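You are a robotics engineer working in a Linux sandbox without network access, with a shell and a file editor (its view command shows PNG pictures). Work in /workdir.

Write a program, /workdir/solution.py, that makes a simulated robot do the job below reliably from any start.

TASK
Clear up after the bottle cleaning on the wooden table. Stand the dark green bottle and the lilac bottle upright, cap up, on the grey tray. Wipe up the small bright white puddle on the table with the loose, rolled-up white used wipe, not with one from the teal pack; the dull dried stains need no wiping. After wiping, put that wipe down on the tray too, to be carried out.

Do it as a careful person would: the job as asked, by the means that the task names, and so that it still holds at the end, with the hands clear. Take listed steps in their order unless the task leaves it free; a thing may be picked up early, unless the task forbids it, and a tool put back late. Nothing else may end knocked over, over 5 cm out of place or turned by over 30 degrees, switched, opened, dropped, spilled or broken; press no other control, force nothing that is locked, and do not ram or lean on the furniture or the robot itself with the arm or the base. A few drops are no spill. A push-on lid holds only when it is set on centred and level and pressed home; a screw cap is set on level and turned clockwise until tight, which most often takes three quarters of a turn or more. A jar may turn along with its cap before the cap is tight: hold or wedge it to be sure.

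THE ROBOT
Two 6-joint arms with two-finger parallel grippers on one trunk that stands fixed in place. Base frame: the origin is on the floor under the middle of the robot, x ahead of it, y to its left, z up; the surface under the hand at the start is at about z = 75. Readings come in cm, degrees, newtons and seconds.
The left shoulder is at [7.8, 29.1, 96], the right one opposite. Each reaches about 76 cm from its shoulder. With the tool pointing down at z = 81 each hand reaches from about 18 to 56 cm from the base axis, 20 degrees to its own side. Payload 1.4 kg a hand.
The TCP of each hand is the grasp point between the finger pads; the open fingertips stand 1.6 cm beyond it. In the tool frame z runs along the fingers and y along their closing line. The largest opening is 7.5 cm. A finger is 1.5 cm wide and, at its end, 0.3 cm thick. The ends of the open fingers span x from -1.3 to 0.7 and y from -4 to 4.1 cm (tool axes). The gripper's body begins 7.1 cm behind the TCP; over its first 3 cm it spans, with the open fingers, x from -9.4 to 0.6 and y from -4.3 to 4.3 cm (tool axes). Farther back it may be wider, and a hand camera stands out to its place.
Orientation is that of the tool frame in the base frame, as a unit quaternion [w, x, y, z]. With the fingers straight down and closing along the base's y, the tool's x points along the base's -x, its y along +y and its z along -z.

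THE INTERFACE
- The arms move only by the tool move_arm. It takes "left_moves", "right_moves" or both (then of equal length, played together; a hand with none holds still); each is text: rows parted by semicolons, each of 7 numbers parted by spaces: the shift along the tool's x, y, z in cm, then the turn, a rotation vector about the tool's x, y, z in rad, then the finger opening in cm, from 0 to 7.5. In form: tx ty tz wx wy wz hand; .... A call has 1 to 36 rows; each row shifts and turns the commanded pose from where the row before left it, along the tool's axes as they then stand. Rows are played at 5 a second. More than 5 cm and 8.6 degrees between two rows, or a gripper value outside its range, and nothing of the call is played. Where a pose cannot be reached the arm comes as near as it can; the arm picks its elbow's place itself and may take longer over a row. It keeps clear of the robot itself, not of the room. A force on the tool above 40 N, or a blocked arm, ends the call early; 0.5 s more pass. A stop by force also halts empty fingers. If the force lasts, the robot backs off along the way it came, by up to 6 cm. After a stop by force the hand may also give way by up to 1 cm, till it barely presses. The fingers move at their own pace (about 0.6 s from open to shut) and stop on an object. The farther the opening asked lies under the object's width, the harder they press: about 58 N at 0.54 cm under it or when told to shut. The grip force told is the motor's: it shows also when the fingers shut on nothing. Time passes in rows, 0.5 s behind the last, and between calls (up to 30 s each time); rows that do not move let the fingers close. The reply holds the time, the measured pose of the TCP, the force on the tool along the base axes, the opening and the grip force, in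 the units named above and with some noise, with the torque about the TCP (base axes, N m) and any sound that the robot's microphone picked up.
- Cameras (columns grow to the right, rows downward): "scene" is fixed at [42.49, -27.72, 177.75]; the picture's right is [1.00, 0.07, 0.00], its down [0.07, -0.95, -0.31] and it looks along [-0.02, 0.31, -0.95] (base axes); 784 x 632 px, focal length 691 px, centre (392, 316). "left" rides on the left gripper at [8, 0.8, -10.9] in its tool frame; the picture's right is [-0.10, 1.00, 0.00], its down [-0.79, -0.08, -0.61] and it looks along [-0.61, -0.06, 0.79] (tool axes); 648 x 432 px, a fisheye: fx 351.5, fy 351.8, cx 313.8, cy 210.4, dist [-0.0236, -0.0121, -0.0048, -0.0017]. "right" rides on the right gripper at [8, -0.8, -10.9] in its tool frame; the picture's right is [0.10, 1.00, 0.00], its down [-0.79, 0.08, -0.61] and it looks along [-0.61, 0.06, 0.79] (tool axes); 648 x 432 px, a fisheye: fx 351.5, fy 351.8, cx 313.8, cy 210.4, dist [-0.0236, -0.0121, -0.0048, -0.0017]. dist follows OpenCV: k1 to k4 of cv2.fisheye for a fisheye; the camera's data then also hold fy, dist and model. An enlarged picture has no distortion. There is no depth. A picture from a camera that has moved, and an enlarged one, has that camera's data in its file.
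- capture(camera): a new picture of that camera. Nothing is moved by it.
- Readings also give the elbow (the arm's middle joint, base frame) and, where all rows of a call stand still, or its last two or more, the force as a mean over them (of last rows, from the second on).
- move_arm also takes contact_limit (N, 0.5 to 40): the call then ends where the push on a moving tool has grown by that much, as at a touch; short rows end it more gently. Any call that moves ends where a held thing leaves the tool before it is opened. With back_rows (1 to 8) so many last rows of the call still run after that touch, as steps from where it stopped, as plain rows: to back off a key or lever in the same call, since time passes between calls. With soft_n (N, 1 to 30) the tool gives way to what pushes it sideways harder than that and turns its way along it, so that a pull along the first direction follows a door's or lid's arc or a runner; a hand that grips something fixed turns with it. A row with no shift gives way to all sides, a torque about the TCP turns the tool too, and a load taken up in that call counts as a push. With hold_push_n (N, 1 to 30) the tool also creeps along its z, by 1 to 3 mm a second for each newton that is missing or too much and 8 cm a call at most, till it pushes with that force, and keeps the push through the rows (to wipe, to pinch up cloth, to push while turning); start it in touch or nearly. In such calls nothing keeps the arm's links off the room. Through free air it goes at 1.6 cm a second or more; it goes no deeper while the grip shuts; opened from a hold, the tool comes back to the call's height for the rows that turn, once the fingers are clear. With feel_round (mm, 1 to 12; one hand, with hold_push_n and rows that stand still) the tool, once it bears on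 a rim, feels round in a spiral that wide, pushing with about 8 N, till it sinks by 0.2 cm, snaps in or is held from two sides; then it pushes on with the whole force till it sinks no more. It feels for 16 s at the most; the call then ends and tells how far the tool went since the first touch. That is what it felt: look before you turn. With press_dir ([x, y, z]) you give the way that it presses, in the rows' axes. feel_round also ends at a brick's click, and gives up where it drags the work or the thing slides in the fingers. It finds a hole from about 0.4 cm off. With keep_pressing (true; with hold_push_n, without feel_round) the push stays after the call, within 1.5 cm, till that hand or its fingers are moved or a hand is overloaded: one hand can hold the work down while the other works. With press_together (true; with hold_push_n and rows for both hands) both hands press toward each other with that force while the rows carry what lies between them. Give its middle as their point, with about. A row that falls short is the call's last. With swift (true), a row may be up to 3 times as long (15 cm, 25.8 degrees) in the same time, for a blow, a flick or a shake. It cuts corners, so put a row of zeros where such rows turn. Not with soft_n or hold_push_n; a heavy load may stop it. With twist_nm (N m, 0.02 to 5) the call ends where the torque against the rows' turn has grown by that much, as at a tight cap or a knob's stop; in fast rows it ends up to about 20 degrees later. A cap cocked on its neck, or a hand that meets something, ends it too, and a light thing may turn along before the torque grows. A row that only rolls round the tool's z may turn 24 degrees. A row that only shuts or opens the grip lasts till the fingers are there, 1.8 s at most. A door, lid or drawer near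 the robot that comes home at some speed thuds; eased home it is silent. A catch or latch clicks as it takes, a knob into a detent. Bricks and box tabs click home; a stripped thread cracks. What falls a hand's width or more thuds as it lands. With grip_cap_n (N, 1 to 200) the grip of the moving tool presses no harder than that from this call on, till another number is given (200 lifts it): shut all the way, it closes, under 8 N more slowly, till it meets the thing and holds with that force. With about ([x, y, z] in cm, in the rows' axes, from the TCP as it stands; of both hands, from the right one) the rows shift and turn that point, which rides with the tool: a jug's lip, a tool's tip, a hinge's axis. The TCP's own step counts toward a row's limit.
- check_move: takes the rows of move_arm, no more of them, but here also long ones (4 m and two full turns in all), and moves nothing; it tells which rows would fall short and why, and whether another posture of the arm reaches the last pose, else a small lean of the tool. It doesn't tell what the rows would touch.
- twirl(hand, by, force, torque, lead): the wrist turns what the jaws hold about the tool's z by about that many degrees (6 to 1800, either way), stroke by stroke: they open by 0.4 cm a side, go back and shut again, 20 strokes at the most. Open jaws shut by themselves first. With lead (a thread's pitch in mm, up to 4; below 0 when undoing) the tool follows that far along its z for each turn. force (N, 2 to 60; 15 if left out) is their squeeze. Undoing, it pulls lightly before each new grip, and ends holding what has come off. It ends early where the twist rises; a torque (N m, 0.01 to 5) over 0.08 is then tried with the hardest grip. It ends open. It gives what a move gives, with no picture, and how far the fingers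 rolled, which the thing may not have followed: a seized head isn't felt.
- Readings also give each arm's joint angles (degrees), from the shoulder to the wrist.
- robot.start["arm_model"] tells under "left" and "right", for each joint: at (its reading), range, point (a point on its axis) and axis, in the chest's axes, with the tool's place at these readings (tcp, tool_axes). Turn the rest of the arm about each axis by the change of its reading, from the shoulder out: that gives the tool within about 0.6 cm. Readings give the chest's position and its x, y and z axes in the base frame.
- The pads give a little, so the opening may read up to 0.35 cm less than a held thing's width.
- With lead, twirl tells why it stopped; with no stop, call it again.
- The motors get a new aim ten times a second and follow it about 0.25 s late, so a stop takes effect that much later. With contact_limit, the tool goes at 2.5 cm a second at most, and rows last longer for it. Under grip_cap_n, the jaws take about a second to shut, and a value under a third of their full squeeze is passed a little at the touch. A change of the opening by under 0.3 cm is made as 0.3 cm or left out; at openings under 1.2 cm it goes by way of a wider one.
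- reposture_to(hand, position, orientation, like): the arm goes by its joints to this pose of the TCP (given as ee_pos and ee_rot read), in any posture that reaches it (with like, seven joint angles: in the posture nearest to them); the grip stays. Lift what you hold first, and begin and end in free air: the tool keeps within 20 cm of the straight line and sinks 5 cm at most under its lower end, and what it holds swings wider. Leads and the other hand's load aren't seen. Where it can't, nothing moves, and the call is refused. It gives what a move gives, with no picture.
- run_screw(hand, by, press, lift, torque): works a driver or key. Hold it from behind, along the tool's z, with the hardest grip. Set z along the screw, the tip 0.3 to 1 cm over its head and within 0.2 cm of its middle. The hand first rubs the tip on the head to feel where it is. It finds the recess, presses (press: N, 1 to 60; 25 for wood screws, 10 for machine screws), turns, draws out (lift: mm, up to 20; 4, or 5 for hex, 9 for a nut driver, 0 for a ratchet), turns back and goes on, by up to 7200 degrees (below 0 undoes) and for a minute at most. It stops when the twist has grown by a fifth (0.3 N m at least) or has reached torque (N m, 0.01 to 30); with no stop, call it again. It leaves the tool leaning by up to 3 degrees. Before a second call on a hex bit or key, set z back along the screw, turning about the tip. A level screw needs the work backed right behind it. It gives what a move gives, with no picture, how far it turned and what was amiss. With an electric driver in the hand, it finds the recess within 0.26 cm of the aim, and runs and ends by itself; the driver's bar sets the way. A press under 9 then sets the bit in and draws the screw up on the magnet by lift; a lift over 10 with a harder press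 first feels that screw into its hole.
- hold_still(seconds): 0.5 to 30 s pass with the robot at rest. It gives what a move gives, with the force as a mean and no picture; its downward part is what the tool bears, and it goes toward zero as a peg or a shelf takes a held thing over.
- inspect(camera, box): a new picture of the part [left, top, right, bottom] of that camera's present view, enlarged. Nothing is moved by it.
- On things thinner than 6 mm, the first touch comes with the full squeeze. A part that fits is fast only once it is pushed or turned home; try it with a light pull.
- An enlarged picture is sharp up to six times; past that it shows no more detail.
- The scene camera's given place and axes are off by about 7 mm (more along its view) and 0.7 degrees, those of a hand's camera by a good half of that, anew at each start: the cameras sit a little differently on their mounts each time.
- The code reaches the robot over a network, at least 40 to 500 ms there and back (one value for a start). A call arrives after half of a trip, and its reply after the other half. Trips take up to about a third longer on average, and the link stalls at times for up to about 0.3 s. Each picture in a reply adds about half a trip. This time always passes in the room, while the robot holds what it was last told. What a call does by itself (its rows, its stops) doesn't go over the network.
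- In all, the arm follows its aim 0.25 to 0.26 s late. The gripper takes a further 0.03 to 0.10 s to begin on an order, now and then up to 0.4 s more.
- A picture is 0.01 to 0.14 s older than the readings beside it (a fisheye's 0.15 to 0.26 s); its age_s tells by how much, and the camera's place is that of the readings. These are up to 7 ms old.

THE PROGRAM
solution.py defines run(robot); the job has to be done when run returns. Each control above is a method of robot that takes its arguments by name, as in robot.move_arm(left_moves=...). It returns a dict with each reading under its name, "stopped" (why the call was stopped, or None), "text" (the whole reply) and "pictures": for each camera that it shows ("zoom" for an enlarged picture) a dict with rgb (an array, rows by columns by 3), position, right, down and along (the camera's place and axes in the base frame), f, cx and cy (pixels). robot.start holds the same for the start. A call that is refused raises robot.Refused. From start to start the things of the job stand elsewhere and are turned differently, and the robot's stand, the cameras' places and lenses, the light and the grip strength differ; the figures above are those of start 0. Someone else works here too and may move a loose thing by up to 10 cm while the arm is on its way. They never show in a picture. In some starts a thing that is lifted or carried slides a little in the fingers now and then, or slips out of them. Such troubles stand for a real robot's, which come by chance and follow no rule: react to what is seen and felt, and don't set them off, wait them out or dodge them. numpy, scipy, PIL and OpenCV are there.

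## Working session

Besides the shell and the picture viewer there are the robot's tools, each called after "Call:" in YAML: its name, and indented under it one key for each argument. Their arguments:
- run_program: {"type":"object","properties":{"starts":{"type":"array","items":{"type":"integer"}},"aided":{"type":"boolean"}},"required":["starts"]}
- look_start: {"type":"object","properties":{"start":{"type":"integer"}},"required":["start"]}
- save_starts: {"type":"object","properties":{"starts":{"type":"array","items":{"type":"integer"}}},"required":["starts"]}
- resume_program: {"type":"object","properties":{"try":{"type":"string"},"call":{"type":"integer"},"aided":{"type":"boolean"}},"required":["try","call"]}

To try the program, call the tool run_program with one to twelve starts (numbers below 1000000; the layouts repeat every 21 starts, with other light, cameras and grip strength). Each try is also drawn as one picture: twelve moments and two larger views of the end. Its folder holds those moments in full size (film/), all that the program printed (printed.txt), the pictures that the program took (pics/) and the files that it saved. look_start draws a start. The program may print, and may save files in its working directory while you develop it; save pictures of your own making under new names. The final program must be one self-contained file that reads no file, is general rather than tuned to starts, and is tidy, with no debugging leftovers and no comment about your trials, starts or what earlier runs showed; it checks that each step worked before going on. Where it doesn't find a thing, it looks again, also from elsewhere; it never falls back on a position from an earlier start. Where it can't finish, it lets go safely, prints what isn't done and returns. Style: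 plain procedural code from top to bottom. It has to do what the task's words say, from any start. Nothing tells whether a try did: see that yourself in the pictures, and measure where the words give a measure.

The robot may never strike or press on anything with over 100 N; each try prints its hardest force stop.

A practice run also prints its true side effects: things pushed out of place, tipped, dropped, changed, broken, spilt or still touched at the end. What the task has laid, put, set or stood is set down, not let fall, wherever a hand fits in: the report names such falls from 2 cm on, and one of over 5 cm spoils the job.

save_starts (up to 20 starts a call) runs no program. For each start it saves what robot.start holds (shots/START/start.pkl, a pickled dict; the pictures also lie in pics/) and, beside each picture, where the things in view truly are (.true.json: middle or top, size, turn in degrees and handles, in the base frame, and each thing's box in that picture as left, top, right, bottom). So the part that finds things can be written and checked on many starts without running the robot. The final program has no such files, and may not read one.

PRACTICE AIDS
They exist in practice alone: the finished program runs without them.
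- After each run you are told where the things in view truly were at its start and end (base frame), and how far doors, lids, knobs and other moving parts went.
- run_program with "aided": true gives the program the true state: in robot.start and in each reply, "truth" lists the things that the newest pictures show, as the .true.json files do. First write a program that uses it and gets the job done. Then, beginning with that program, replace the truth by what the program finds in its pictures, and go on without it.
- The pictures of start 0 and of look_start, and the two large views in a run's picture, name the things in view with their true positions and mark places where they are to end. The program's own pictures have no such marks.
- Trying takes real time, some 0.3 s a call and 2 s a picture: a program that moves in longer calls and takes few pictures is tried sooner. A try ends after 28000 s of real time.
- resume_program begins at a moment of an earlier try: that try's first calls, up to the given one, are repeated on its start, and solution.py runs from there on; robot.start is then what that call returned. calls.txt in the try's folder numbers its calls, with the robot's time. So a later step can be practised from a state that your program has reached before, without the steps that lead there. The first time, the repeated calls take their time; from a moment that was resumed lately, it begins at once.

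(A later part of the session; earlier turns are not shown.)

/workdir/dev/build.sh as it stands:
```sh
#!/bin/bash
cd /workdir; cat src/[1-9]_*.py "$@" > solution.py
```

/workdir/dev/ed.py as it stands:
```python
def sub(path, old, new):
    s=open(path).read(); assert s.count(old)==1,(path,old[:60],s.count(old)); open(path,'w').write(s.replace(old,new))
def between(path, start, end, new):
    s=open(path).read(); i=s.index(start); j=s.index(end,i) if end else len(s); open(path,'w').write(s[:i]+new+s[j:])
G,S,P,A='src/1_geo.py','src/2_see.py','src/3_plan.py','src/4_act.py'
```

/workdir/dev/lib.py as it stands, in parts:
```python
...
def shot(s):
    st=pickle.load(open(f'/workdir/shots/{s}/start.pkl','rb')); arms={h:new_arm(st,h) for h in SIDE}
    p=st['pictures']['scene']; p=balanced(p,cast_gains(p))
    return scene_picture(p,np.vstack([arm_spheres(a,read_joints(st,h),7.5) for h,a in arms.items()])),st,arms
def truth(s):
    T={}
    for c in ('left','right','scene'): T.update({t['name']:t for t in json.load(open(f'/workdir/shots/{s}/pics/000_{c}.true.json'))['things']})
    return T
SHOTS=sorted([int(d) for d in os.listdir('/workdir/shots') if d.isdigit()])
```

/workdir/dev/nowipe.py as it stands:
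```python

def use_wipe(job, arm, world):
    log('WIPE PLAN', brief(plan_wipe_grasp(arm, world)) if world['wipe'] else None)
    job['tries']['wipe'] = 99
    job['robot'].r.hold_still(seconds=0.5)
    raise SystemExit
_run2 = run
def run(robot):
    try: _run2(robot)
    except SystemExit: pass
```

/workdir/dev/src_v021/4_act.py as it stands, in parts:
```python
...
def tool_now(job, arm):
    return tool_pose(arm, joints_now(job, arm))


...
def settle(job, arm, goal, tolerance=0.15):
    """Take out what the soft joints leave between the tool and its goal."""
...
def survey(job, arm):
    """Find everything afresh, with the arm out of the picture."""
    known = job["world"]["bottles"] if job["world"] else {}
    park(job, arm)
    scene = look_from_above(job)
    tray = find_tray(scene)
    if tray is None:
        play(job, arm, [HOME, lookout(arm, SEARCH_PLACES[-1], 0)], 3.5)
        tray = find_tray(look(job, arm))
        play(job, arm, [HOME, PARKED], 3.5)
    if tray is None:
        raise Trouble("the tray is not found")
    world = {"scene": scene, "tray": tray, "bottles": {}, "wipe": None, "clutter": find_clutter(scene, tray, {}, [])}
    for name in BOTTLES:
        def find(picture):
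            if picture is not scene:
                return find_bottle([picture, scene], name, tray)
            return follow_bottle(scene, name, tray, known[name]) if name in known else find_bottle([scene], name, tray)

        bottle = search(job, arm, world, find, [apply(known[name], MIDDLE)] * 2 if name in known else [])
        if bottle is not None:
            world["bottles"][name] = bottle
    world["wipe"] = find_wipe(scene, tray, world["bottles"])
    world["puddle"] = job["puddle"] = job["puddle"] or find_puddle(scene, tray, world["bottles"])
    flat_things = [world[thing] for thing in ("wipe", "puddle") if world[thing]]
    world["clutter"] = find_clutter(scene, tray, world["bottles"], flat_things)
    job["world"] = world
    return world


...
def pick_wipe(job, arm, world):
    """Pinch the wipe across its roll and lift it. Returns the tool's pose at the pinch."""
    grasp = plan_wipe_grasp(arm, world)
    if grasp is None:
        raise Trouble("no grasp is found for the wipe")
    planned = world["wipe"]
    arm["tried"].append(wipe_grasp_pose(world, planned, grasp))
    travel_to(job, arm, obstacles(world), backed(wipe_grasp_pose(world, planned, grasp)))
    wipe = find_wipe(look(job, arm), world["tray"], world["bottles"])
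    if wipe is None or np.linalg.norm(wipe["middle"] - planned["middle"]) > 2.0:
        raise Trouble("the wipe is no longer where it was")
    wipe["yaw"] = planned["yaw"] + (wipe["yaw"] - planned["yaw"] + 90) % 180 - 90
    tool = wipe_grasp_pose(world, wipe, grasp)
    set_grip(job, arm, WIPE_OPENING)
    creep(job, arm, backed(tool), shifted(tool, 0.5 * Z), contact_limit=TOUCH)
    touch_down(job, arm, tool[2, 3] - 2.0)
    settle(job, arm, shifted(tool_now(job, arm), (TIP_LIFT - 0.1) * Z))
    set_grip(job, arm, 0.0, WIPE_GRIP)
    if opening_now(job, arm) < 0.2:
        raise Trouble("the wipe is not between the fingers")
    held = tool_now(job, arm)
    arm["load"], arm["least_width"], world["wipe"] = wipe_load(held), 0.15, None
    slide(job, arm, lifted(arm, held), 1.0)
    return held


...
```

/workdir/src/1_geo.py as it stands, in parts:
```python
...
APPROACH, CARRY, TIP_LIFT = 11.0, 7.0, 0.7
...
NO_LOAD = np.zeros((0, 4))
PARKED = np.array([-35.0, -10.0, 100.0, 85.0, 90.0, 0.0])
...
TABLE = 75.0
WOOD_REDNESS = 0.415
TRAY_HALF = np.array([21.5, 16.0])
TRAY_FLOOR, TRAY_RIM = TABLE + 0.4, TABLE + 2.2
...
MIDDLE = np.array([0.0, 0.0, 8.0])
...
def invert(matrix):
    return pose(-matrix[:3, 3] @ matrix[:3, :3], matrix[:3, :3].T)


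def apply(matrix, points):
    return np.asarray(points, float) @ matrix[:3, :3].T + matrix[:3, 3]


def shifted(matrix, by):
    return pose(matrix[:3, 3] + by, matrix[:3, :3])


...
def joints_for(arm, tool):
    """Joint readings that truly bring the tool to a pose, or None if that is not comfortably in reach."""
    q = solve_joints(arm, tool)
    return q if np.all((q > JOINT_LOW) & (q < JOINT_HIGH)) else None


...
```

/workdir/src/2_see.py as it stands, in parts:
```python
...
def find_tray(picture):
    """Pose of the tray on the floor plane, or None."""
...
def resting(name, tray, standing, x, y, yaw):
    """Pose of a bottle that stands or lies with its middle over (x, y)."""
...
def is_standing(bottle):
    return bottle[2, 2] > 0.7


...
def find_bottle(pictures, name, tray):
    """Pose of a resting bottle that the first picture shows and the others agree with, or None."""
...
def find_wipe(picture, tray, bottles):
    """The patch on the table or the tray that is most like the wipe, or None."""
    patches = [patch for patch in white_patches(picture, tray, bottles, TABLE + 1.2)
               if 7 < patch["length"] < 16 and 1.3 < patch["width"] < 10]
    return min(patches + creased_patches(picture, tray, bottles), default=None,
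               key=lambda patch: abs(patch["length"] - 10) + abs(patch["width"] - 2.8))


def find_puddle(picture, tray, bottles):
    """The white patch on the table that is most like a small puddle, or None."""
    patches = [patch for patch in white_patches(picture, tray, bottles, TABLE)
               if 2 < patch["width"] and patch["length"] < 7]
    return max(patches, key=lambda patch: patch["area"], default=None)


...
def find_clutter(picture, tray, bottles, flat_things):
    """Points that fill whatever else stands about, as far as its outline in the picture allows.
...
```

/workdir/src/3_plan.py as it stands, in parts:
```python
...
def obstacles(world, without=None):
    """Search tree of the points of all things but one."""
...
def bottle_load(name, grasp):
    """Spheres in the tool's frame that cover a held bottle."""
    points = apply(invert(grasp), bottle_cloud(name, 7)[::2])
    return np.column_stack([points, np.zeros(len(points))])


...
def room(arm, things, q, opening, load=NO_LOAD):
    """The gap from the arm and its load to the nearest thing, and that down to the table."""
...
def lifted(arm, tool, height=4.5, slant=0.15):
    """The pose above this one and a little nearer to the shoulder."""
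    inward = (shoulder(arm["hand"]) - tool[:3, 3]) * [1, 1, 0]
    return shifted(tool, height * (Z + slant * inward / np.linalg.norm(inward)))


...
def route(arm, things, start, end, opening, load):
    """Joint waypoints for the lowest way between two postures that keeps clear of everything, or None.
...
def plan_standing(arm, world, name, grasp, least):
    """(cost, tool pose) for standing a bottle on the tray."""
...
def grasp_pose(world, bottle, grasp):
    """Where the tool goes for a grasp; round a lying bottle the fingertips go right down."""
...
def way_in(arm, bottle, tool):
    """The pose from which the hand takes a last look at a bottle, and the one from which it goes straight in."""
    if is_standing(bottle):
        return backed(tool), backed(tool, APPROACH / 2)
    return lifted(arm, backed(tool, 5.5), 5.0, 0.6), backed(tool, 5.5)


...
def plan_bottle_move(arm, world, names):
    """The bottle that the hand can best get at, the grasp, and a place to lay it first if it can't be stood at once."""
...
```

```bash
cd /workdir && python dev/sum.py 023 both; grep -n "wipe\|Trouble\|!!" runs/023_start52/log.txt | sed -n 1,60p
```

```text
023_start45 ['travel what the hand held has slipped out', 'rub what the hand held has slipped out'] stops 0 smears ['[]']
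023_start48 ['travel what the hand held has slipped out', 'lay_wipe what the hand held has slipped out'] stops 0 smears ['[]']
023_start49 ['travel what the hand held has slipped out'] stops 0 smears ['[]']
023_start50 ['travel what the hand held has slipped out', 'rub what the hand held has slipped out', 'pick_wipe the wipe is not between the fingers', 'pick_wipe the wipe is not between the fingers'] stops 0 smears ['[]']
023_start52 ['rub what the hand held has slipped out', 'pick_wipe the wipe is not between the fingers', 'pick_wipe the wipe is not between the fingers'] stops 0 smears ['[]']
023_start54 ['travel what the hand held has slipped out', 'rub what the hand held has slipped out'] stops 0 smears ['[]']
023_start55 ['rub what the hand held has slipped out'] stops 0 smears ['[]']
023_start56 ['travel what the hand held has slipped out'] stops 0 smears ['[]']
023_start64 ['travel what the hand held has slipped out', 'lay_wipe what the hand held has slipped out'] stops 0 smears ['[]']
023_start65 ['travel what the hand held has slipped out'] stops 0 smears ['[]']
023_start67 ['rub what the hand held has slipped out', 'pick_wipe the wipe is not between the fingers', 'pick_wipe the wipe is not between the fingers'] stops 0 smears ['[]']
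023_start93 ['travel what the hand held has slipped out', 'rub what the hand held has slipped out'] stops 0 smears ['[]']
26:  = find_wipe [31.24 18.99 76.2 ] 10.4x2.6 yaw 159 (0.1s)
103:  = find_wipe [31.25 18.99 76.2 ] 10.4x2.6 yaw 159 (0.1s)
184:  = find_wipe [31.24 18.99 76.2 ] 10.4x2.6 yaw 159 (0.1s)
186: = find_wipe [31.24 18.99 76.2 ] 10.4x2.6 yaw 159 (0.1s)
187: > pick_wipe
192:  = find_wipe [31.46 18.98 76.2 ] 10.1x2.5 yaw 159 (0.1s)
223:  !! rub what the hand held has slipped out
239:  = find_wipe [35.79  6.55 76.2 ] 9.8x6.7 yaw -156 (0.1s)
241: = find_wipe [35.79  6.55 76.2 ] 9.8x6.7 yaw -156 (0.1s)
242: > pick_wipe
247:  = find_wipe [35.71  6.33 76.2 ] 8.9x7.0 yaw -153 (0.1s)
271:  !! pick_wipe the wipe is not between the fingers
287:  = find_wipe [35.08  5.27 76.2 ] 9.8x4.3 yaw 176 (0.1s)
289: = find_wipe [35.08  5.27 76.2 ] 9.8x4.3 yaw 176 (0.1s)
290: > pick_wipe
296:  = find_wipe [35.18  5.54 76.2 ] 9.6x4.3 yaw 177 (0.1s)
318:  !! pick_wipe the wipe is not between the fingers
334:  = find_wipe [34.99  5.24 76.2 ] 9.8x4.4 yaw 177 (0.1s)
336: = find_wipe [34.99  5.24 76.2 ] 9.8x4.4 yaw 177 (0.1s)
337: > pick_wipe
342:  = find_wipe [34.93  5.42 76.2 ] 9.7x4.4 yaw 179 (0.1s)
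391: > lay_wipe
420:  = find_wipe [ 35.14 -14.    76.2 ] 10.2x6.9 yaw 175 (0.1s)
422: = find_wipe [ 35.14 -14.    76.2 ] 10.2x6.9 yaw 175 (0.1s)
```

View /workdir/dev/t.png

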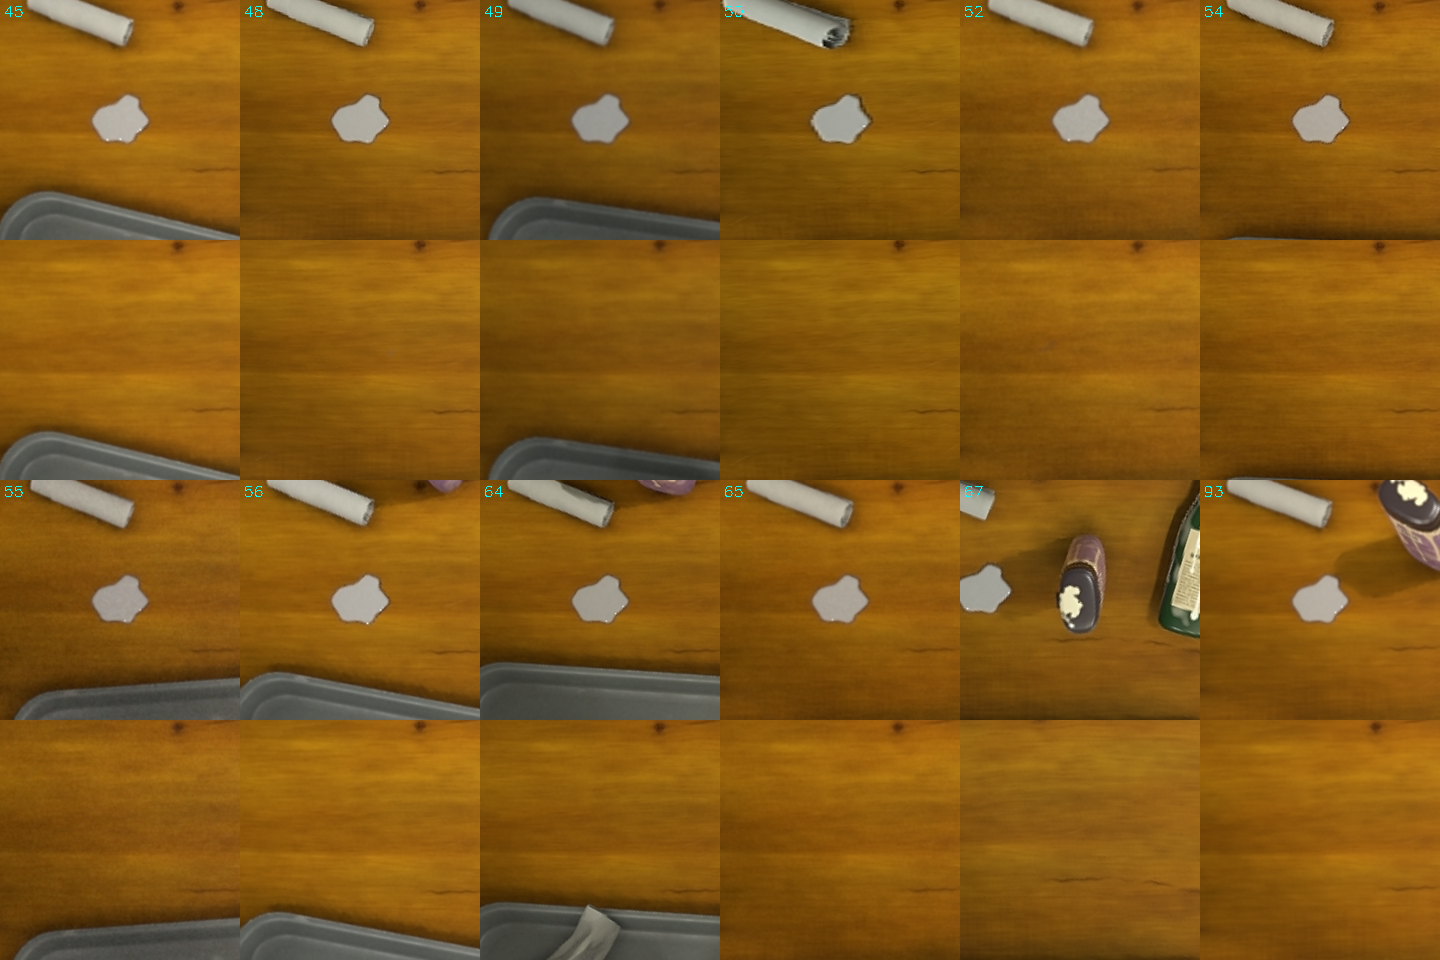

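```bash
cd /workdir && grep -n "find_puddle" runs/023_start67/log.txt | head -3; sed -n 242,272p runs/023_start52/log.txt; sed -n 290,319p runs/023_start52/log.txt;  sed -n 337,368p runs/023_start52/log.txt; echo; sed -n 187,216p runs/023_start52/log.txt
```

```text
31:  = find_puddle [35.63 10.29 75.  ] 4.7x3.7 yaw -161 (0.0s)
 > pick_wipe
  > travel
   #170 t276 n13 [35.18  6.5  88.67] F [-5.2  3.1 -0.7] w 7.5 
  #171 t277 n1 [35.67  6.32 88.33] F [-6.8  3.6 -0.5] w 7.5 
  #173 capture {'camera': 'left'}
  = find_wipe [35.71  6.33 76.2 ] 8.9x7.0 yaw -153 (0.1s)
  #174 t281 n3 [35.83  6.35 88.27] F [-1.7  1.5  0. ] w 4.99 
  > creep
   #175 t283 n3 [36.1   6.13 86.58] F [ 5.2 -2.1  2. ] w 4.99 
   #176 t284 n1 [35.65  6.4  85.95] F [ 2.9 -2.9  1.1] w 4.99 
   #177 t285 n2 [35.73  6.19 84.53] F [1.1 0.3 2. ] w 4.99 
   #178 t286 n1 [35.65  6.32 84.01] F [-4.4  2.   0.2] w 4.99 
   #179 t288 n3 [35.78  6.21 82.2 ] F [-2.7  1.6  1.5] w 4.99 
   #180 t290 n3 [35.79  6.29 79.83] F [ 0.  -0.4  1.3] w 4.99 
   #181 t291 n3 [35.52  6.48 77.76] F [-3.   1.7  2.3] w 4.99 
  > touch_down
   #182 t293 n4 [35.63  6.42 76.97] F [-0.2 -0.3  2.5] w 4.99 
   #183 t295 n4 [35.63  6.38 76.88] F [-0.3  0.9  4.6] w 4.99 
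   #184 t296 n4 [35.63  6.43 76.85] F [-0.6 -0.8  4.8] w 4.99 
   #185 t297 n1 [35.59  6.43 76.87] F [ 0.6 -1.1  3.7] w 4.99 
   #186 t298 n1 [35.55  6.46 76.87] F [ 1.7 -0.5  1.2] w 4.99 
   #187 t299 n1 [35.51  6.48 76.94] F [ 1.8 -0.6  1.1] w 4.99 
  #188 t300 n1 [35.27  6.55 77.07] F [-2.5  1.  -0.8] w 4.99 
  #189 t301 n1 [35.33  6.51 77.27] F [ 3.4 -1.6 -2.2] w 4.99 
  #190 t302 n1 [35.19  6.67 77.29] F [ 0.2 -0.4 -2.6] w 4.99 
  #191 t304 n1 [35.55  6.52 77.69] F [ 0.4 -1.4 -1.1] w 4.99 
  #192 t304 n1 [35.58  6.48 77.71] F [ 2.3 -1.7 -0.8] w 4.99 
  #193 t306 n1 [35.57  6.48 77.69] F [ 1.1  0.1 -0.8] w 4.99 
  #194 t309 n3 [35.61  6.5  77.74] F [-0.5  0.1 -0.5] w 0.0 
  !! pick_wipe the wipe is not between the fingers
 > let_go
 > pick_wipe
  > travel
   #201 t330 n28 [34.59  5.13 88.6 ] F [-4.   4.2 -0.5] w 7.5 
  #202 t331 n1 [34.75  5.13 88.28] F [-3.1  2.8  0.1] w 7.5 
  #203 t332 n1 [35.09  5.18 88.39] F [-4.4  3.4 -0.3] w 7.5 
  #205 capture {'camera': 'left'}
  = find_wipe [35.18  5.54 76.2 ] 9.6x4.3 yaw 177 (0.1s)
  #206 t336 n3 [35.17  5.15 88.33] F [-3.   2.4 -1.1] w 4.99 
  > creep
   #207 t337 n3 [35.46  5.35 86.63] F [ 0.8 -2.   3.3] w 4.99 
   #208 t338 n1 [35.23  5.62 86.13] F [-2.9  2.5  0.2] w 4.99 
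   #209 t340 n3 [35.32  5.47 84.28] F [ 0.1 -0.9  2.6] w 4.99 
   #210 t342 n3 [35.14  5.53 81.8 ] F [-0.8 -0.2  1.7] w 4.99 
   #211 t343 n2 [35.04  5.64 79.92] F [ 0.2 -1.   0.7] w 4.99 
   #212 t345 n3 [35.15  5.55 77.87] F [-0.4 -1.3  1.3] w 4.99 
  > touch_down
   #213 t347 n4 [35.17  5.53 76.89] F [ 1.  -1.9 -0.1] w 4.99 
   #214 t348 n4 [35.35  5.4  76.64] F [-0.9  0.   4.9] w 4.99 
   #215 t350 n4 [35.37  5.38 76.64] F [-1.4  0.3  4.8] w 4.99 
   #216 t351 n1 [35.35  5.4  76.67] F [ 0.2 -1.5  4.5] w 4.99 
   #217 t352 n1 [35.29  5.46 76.66] F [-0.2 -0.5  2.1] w 4.99 
   #218 t353 n1 [35.28  5.47 76.72] F [ 1.2 -1.7 -0.5] w 4.99 
  #219 t354 n1 [35.05  5.68 76.86] F [ 0.9 -1.4 -1.2] w 4.99 
  #220 t355 n1 [35.1   5.63 77.15] F [ 1.4 -2.  -1.5] w 4.99 
  #221 t356 n1 [35.22  5.65 77.39] F [ 1.9 -2.8 -2.5] w 4.99 
  #222 t357 n1 [35.2   5.58 77.42] F [-0.7  0.7 -0.6] w 4.99 
  #223 t358 n1 [35.29  5.49 77.43] F [-1.9  1.3  0. ] w 4.99 
  #224 t362 n3 [35.41  5.38 77.44] F [0.8 0.3 0.3] w 0.18 
  !! pick_wipe the wipe is not between the fingers
 > let_go
 > pick_wipe
  > travel
   #231 t386 n27 [34.73  5.28 88.6 ] F [-2.   2.3 -0.2] w 7.5 
  #232 t387 n1 [34.82  5.16 88.44] F [-3.2  5.2  0.4] w 7.5 
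  #234 capture {'camera': 'left'}
  = find_wipe [34.93  5.42 76.2 ] 9.7x4.4 yaw 179 (0.1s)
  #235 t391 n3 [34.92  5.19 88.5 ] F [-2.1  2.6  0.1] w 4.99 
  > creep
   #236 t393 n3 [35.2   5.14 86.45] F [ 0.6 -0.5  2.3] w 4.99 
   #237 t394 n1 [34.96  5.29 86.19] F [ 0.6 -0.5  0.9] w 4.99 
   #238 t396 n3 [34.96  5.41 84.18] F [-1.9  2.6  1.1] w 4.99 
   #239 t397 n3 [34.93  5.54 82.03] F [-2.9  1.6  2.3] w 4.99 
   #240 t399 n3 [34.91  5.39 79.84] F [ 1.2 -1.7  2.3] w 4.99 
   #241 t401 n3 [34.89  5.42 77.79] F [-0.6  1.7  3. ] w 4.99 
  > touch_down
   #242 t402 n4 [34.95  5.38 76.82] F [-1.5  0.4  2. ] w 4.99 
   #243 t404 n4 [35.04  5.29 76.61] F [-0.6  0.3  4.2] w 4.99 
   #244 t406 n4 [35.04  5.29 76.61] F [-0.7  1.1  4.4] w 4.99 
   #245 t406 n1 [35.08  5.34 76.61] F [-0.4  1.   3.4] w 4.99 
   #246 t408 n1 [35.08  5.34 76.67] F [ 0.3 -0.5  1.4] w 4.99 
   #247 t409 n1 [35.01  5.4  76.73] F [ 0.8 -2.8 -1. ] w 4.99 
  #248 t410 n1 [34.76  5.65 76.83] F [ 2.8 -3.6 -3.4] w 4.99 
  #249 t411 n1 [34.62  5.69 77.07] F [-1.2  0.4 -3.2] w 4.99 
  #250 t412 n1 [35.03  5.47 77.4 ] F [-3.2  1.1 -0.4] w 4.99 
  #251 t416 n3 [34.98  5.43 77.4 ] F [ 0.4 -0.8  0.2] w 0.21 
  #252 t417 n5 [34.44  5.93 81.72] F [ 3.4 -3.  -3.1] w 0.21 
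 > rub
  > travel
   #253 t419 n3 [38.38  5.1  82.62] F [ 0.3 -0.9 -0.5] w 0.21 
  #254 t420 n1 [38.24  5.32 82.17] F [-7.   5.1  0.7] w 0.21 
  #255 t421 n1 [38.2   5.33 81.96] F [-3.9  3.4  0.3] w 0.21 
  #256 t423 n5 [38.8   4.82 77.57] F [ 0.5 -0.5  3.7] w 0.21 

 > pick_wipe
  > travel
   #135 t214 n9 [31.25 18.83 88.66] F [-1.2  1.3  1.3] w 7.5 
  #136 t215 n1 [31.21 18.86 88.35] F [-2.2  0.5  1.8] w 7.5 
  #138 capture {'camera': 'left'}
  = find_wipe [31.46 18.98 76.2 ] 10.1x2.5 yaw 159 (0.1s)
  #139 t218 n3 [31.19 18.81 88.35] F [-0.6  1.3  0.7] w 4.99 
  > creep
   #140 t220 n3 [31.4  18.84 86.32] F [-0.1 -0.6  1.1] w 4.99 
   #141 t222 n3 [31.19 18.99 84.  ] F [-1.8 -0.4  0.7] w 4.99 
   #142 t223 n3 [31.62 19.1  82.1 ] F [ 0.5 -0.4  1.6] w 4.99 
   #143 t225 n3 [31.67 18.99 79.92] F [-0.5  0.5  1.8] w 4.99 
   #144 t227 n3 [31.43 19.03 77.84] F [-0.3  0.   3.9] w 4.99 
  > touch_down
   #145 t228 n4 [31.48 19.06 77.32] F [-0.2 -0.9  1.3] w 4.99 
   #146 t230 n4 [31.43 19.07 76.76] F [-1.2 -0.6  0.5] w 4.99 
   #147 t232 n4 [31.44 19.02 76.37] F [ 0.8 -0.2  5.7] w 4.99 
   #148 t233 n4 [31.45 19.06 76.37] F [-0.8  0.9  6.8] w 4.99 
   #149 t235 n4 [31.45 19.06 76.37] F [-1.3  0.4  6.1] w 4.99 
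   #150 t236 n1 [31.43 19.1  76.37] F [-0.1 -0.3  3.3] w 4.99 
   #151 t237 n1 [31.38 19.12 76.43] F [-0.8 -0.2  0.6] w 4.99 
   #152 t238 n1 [31.02 19.25 76.54] F [ 0.6 -0.3 -2.4] w 4.99 
  #153 t239 n1 [30.87 19.3  76.96] F [-1.   0.2 -2.5] w 4.99 
  #154 t240 n1 [30.97 19.27 77.04] F [ 0.3  0.  -2.5] w 4.99 
  #155 t244 n3 [31.14 19.15 77.23] F [ 1.5 -0.7  0.1] w 0.45 
  #156 t245 n5 [30.44 19.4  81.4 ] F [-0.4 -0.4 -2.9] w 0.45 
 > rub
  > travel
   #157 t247 n3 [35.27 14.84 82.56] F [-4.7  2.6  0.3] w 0.45 
  #158 t248 n1 [35.   14.79 82.05] F [-1.1  1.6  2.7] w 0.45 
```

```bash
cd /workdir && cat > /tmp/e.py <<'EOF'
import sys; sys.path.insert(0,'/workdir/dev')
from ed import *
sub(A,'''    settle(job, arm, shifted(tool_now(job, arm), (TIP_LIFT - 0.1) * Z))
''','''    if wipe["width"] < ROLL_WIDTH:
        settle(job, arm, shifted(tool_now(job, arm), (TIP_LIFT - 0.1) * Z))
''')
sub(A,'''    """Pinch the wipe across its roll and lift it. Returns the tool's pose at the pinch."""''','''    """Pinch the wipe and lift it. Returns the tool's pose at the pinch.

    A roll is taken a little above the table, so that it stands out below the fingertips.
    """''')
sub(A,'''    world["puddle"] = job["puddle"] = job["puddle"] or find_puddle(scene, tray, world["bottles"])
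''','''    if not job["tries"]["puddle"]:
        job["puddle"] = find_puddle(scene, tray, world["bottles"])
    world["puddle"] = job["puddle"]
''')
sub(G,'''WOOD_REDNESS = 0.415
''','''WOOD_REDNESS, ROLL_WIDTH = 0.415, 3.8
''')
EOF
python /tmp/e.py; grep -h "= find_wipe" runs/022_*/log.txt runs/023_*/log.txt | awk '{print $(NF-3)}' | awk -Fx '{print $2}' | sort -n | uniq -c | tr '\n' ';'; grep -h "find_puddle" runs/022_*/log.txt | wc -l
```

```text
      2 ;     30 2.5;     77 2.6;      9 2.7;     13 2.8;      5 2.9;      3 3.0;      1 3.1;      2 3.3;      2 3.8;      7 3.9;      2 4.0;      5 4.1;      1 4.2;      7 4.3;      3 4.4;      2 4.5;      4 4.7;      2 4.8;      4 4.9;      4 5.0;      2 5.1;      1 5.3;      4 5.4;      3 5.6;      4 5.7;      2 5.8;      2 5.9;      2 6.0;      2 6.1;      1 6.2;      4 6.3;      1 6.4;      4 6.5;      1 6.6;      2 6.7;      2 6.9;      1 7.0;      2 7.3;12
```

```bash
cd /workdir && cat > /tmp/e.py <<'EOF'
import sys; sys.path.insert(0,'/workdir/dev')
from ed import *
sub(A,'''        job["puddle"] = find_puddle(scene, tray, world["bottles"])
''','''        job["puddle"] = find_puddle(scene, tray, world["bottles"]) or job["puddle"]
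''')
sub(G,'''0.415, 3.8''','''0.415, 3.6''')
EOF
python /tmp/e.py; cat > dev/t37.py <<'EOF'
# whole offline pipeline on saved starts with real clutter: finder + planner (truth only fills in hidden bottles)
exec(open('/workdir/dev/lib.py').read())
import time
for s in ([int(a) for a in sys.argv[2:]] or SHOTS[int(sys.argv[1])::2]):
    sc,st,arms=shot(s); arm=arms['left']; T=truth(s); tray=find_tray(sc); note=[]
    if tray is None: print(s,'NO TRAY'); continue
    off=tray[:2,3]-T['bottle tray']['centre'][:2]
    B={}
    for name,k in (('green','dark green bottle'),('lilac','lilac bottle')):
        b=find_bottle([sc],name,tray)
        if k not in T: note.append(name+' unseen'); continue
        t=T[k]; tb=resting(name,tray,name=='lilac',*(t['centre'][:2]+off),t['yaw']-90)
        if b is None: b=tb; note.append(name+'?')
        elif is_standing(b)!=(name=='lilac') or np.linalg.norm(apply(b,MIDDLE)-apply(tb,MIDDLE))>2.5: note.append(name+' WRONG'); b=tb
        B[name]=b
    wipe=find_wipe(sc,tray,B); pud=find_puddle(sc,tray,B)
    W=dict(scene=sc,tray=tray,bottles=B,wipe=wipe,puddle=pud,clutter=find_clutter(sc,tray,B,[t for t in (wipe,pud) if t]))
    names=list(B)
    while names:
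        m=plan_bottle_move(arm,W,names)
        if m is None or m[2] is not None: note.append('NO GRASP %s'%names if m is None else 'SHIFT'); break
        n,Gr,_=m; names.remove(n); Bo=W['bottles'][n]; To=grasp_pose(W,Bo,Gr); H=invert(Bo)@To
        c,P=plan_standing(arm,W,n,H,1.0)
        if P is None: note.append('NO PLACE'); break
        gap=room(arm,obstacles(W,n),joints_for(arm,To),7.5)[0]
        if gap<1.5: note.append('%s gap %.1f'%(n,gap))
        if route(arm,obstacles(W),PARKED,joints_for(arm,way_in(arm,Bo,To)[0]),7.5,NO_LOAD) is None: note.append('NO ROUTE in '+n)
        if route(arm,obstacles(W,n),joints_for(arm,lifted(arm,To,CARRY)),joints_for(arm,lifted(arm,P,CARRY)),6,bottle_load(n,H)) is None: note.append('NO ROUTE over '+n)
        W['bottles'][n]=P@invert(H)
    if any(c.isupper() for x in note for c in x) or any('gap' in x for x in note): print(s,s%21,note,flush=True)
EOF
time (python dev/t37.py 0 > /tmp/a0.txt 2>&1 & python dev/t37.py 1 > /tmp/a1.txt 2>&1; wait); cat /tmp/a0.txt /tmp/a1.txt | sort -n
```

```text
13 13 ['lilac?', 'lilac gap 0.4']
16 16 ['lilac?', "NO GRASP ['green', 'lilac']"]
22 1 ['lilac?', "NO GRASP ['lilac']"]
34 13 ['lilac gap 0.8']
70 7 ['lilac?', "NO GRASP ['lilac']"]
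83 20 ['lilac?', 'lilac gap 0.6']
93 9 ["NO GRASP ['lilac']"]
221 11 ['lilac?', "NO GRASP ['lilac']"]
225 15 ['lilac?', 'lilac gap 1.3']
227 17 ['green gap 0.8', "NO GRASP ['lilac']"]
229 19 ['lilac?', 'SHIFT']
240 9 ['lilac gap 0.4']
253 1 ['lilac?', "NO GRASP ['lilac']"]
276 3 ['lilac?', 'lilac gap 1.1']
289 16 ["NO GRASP ['lilac']"]
real	4m27.393s
user	8m33.767s
sys	0m9.366s
```

```bash
cd /workdir && dev/build.sh dev/log.py dev/nowipe.py
```

```text
(no output)
```

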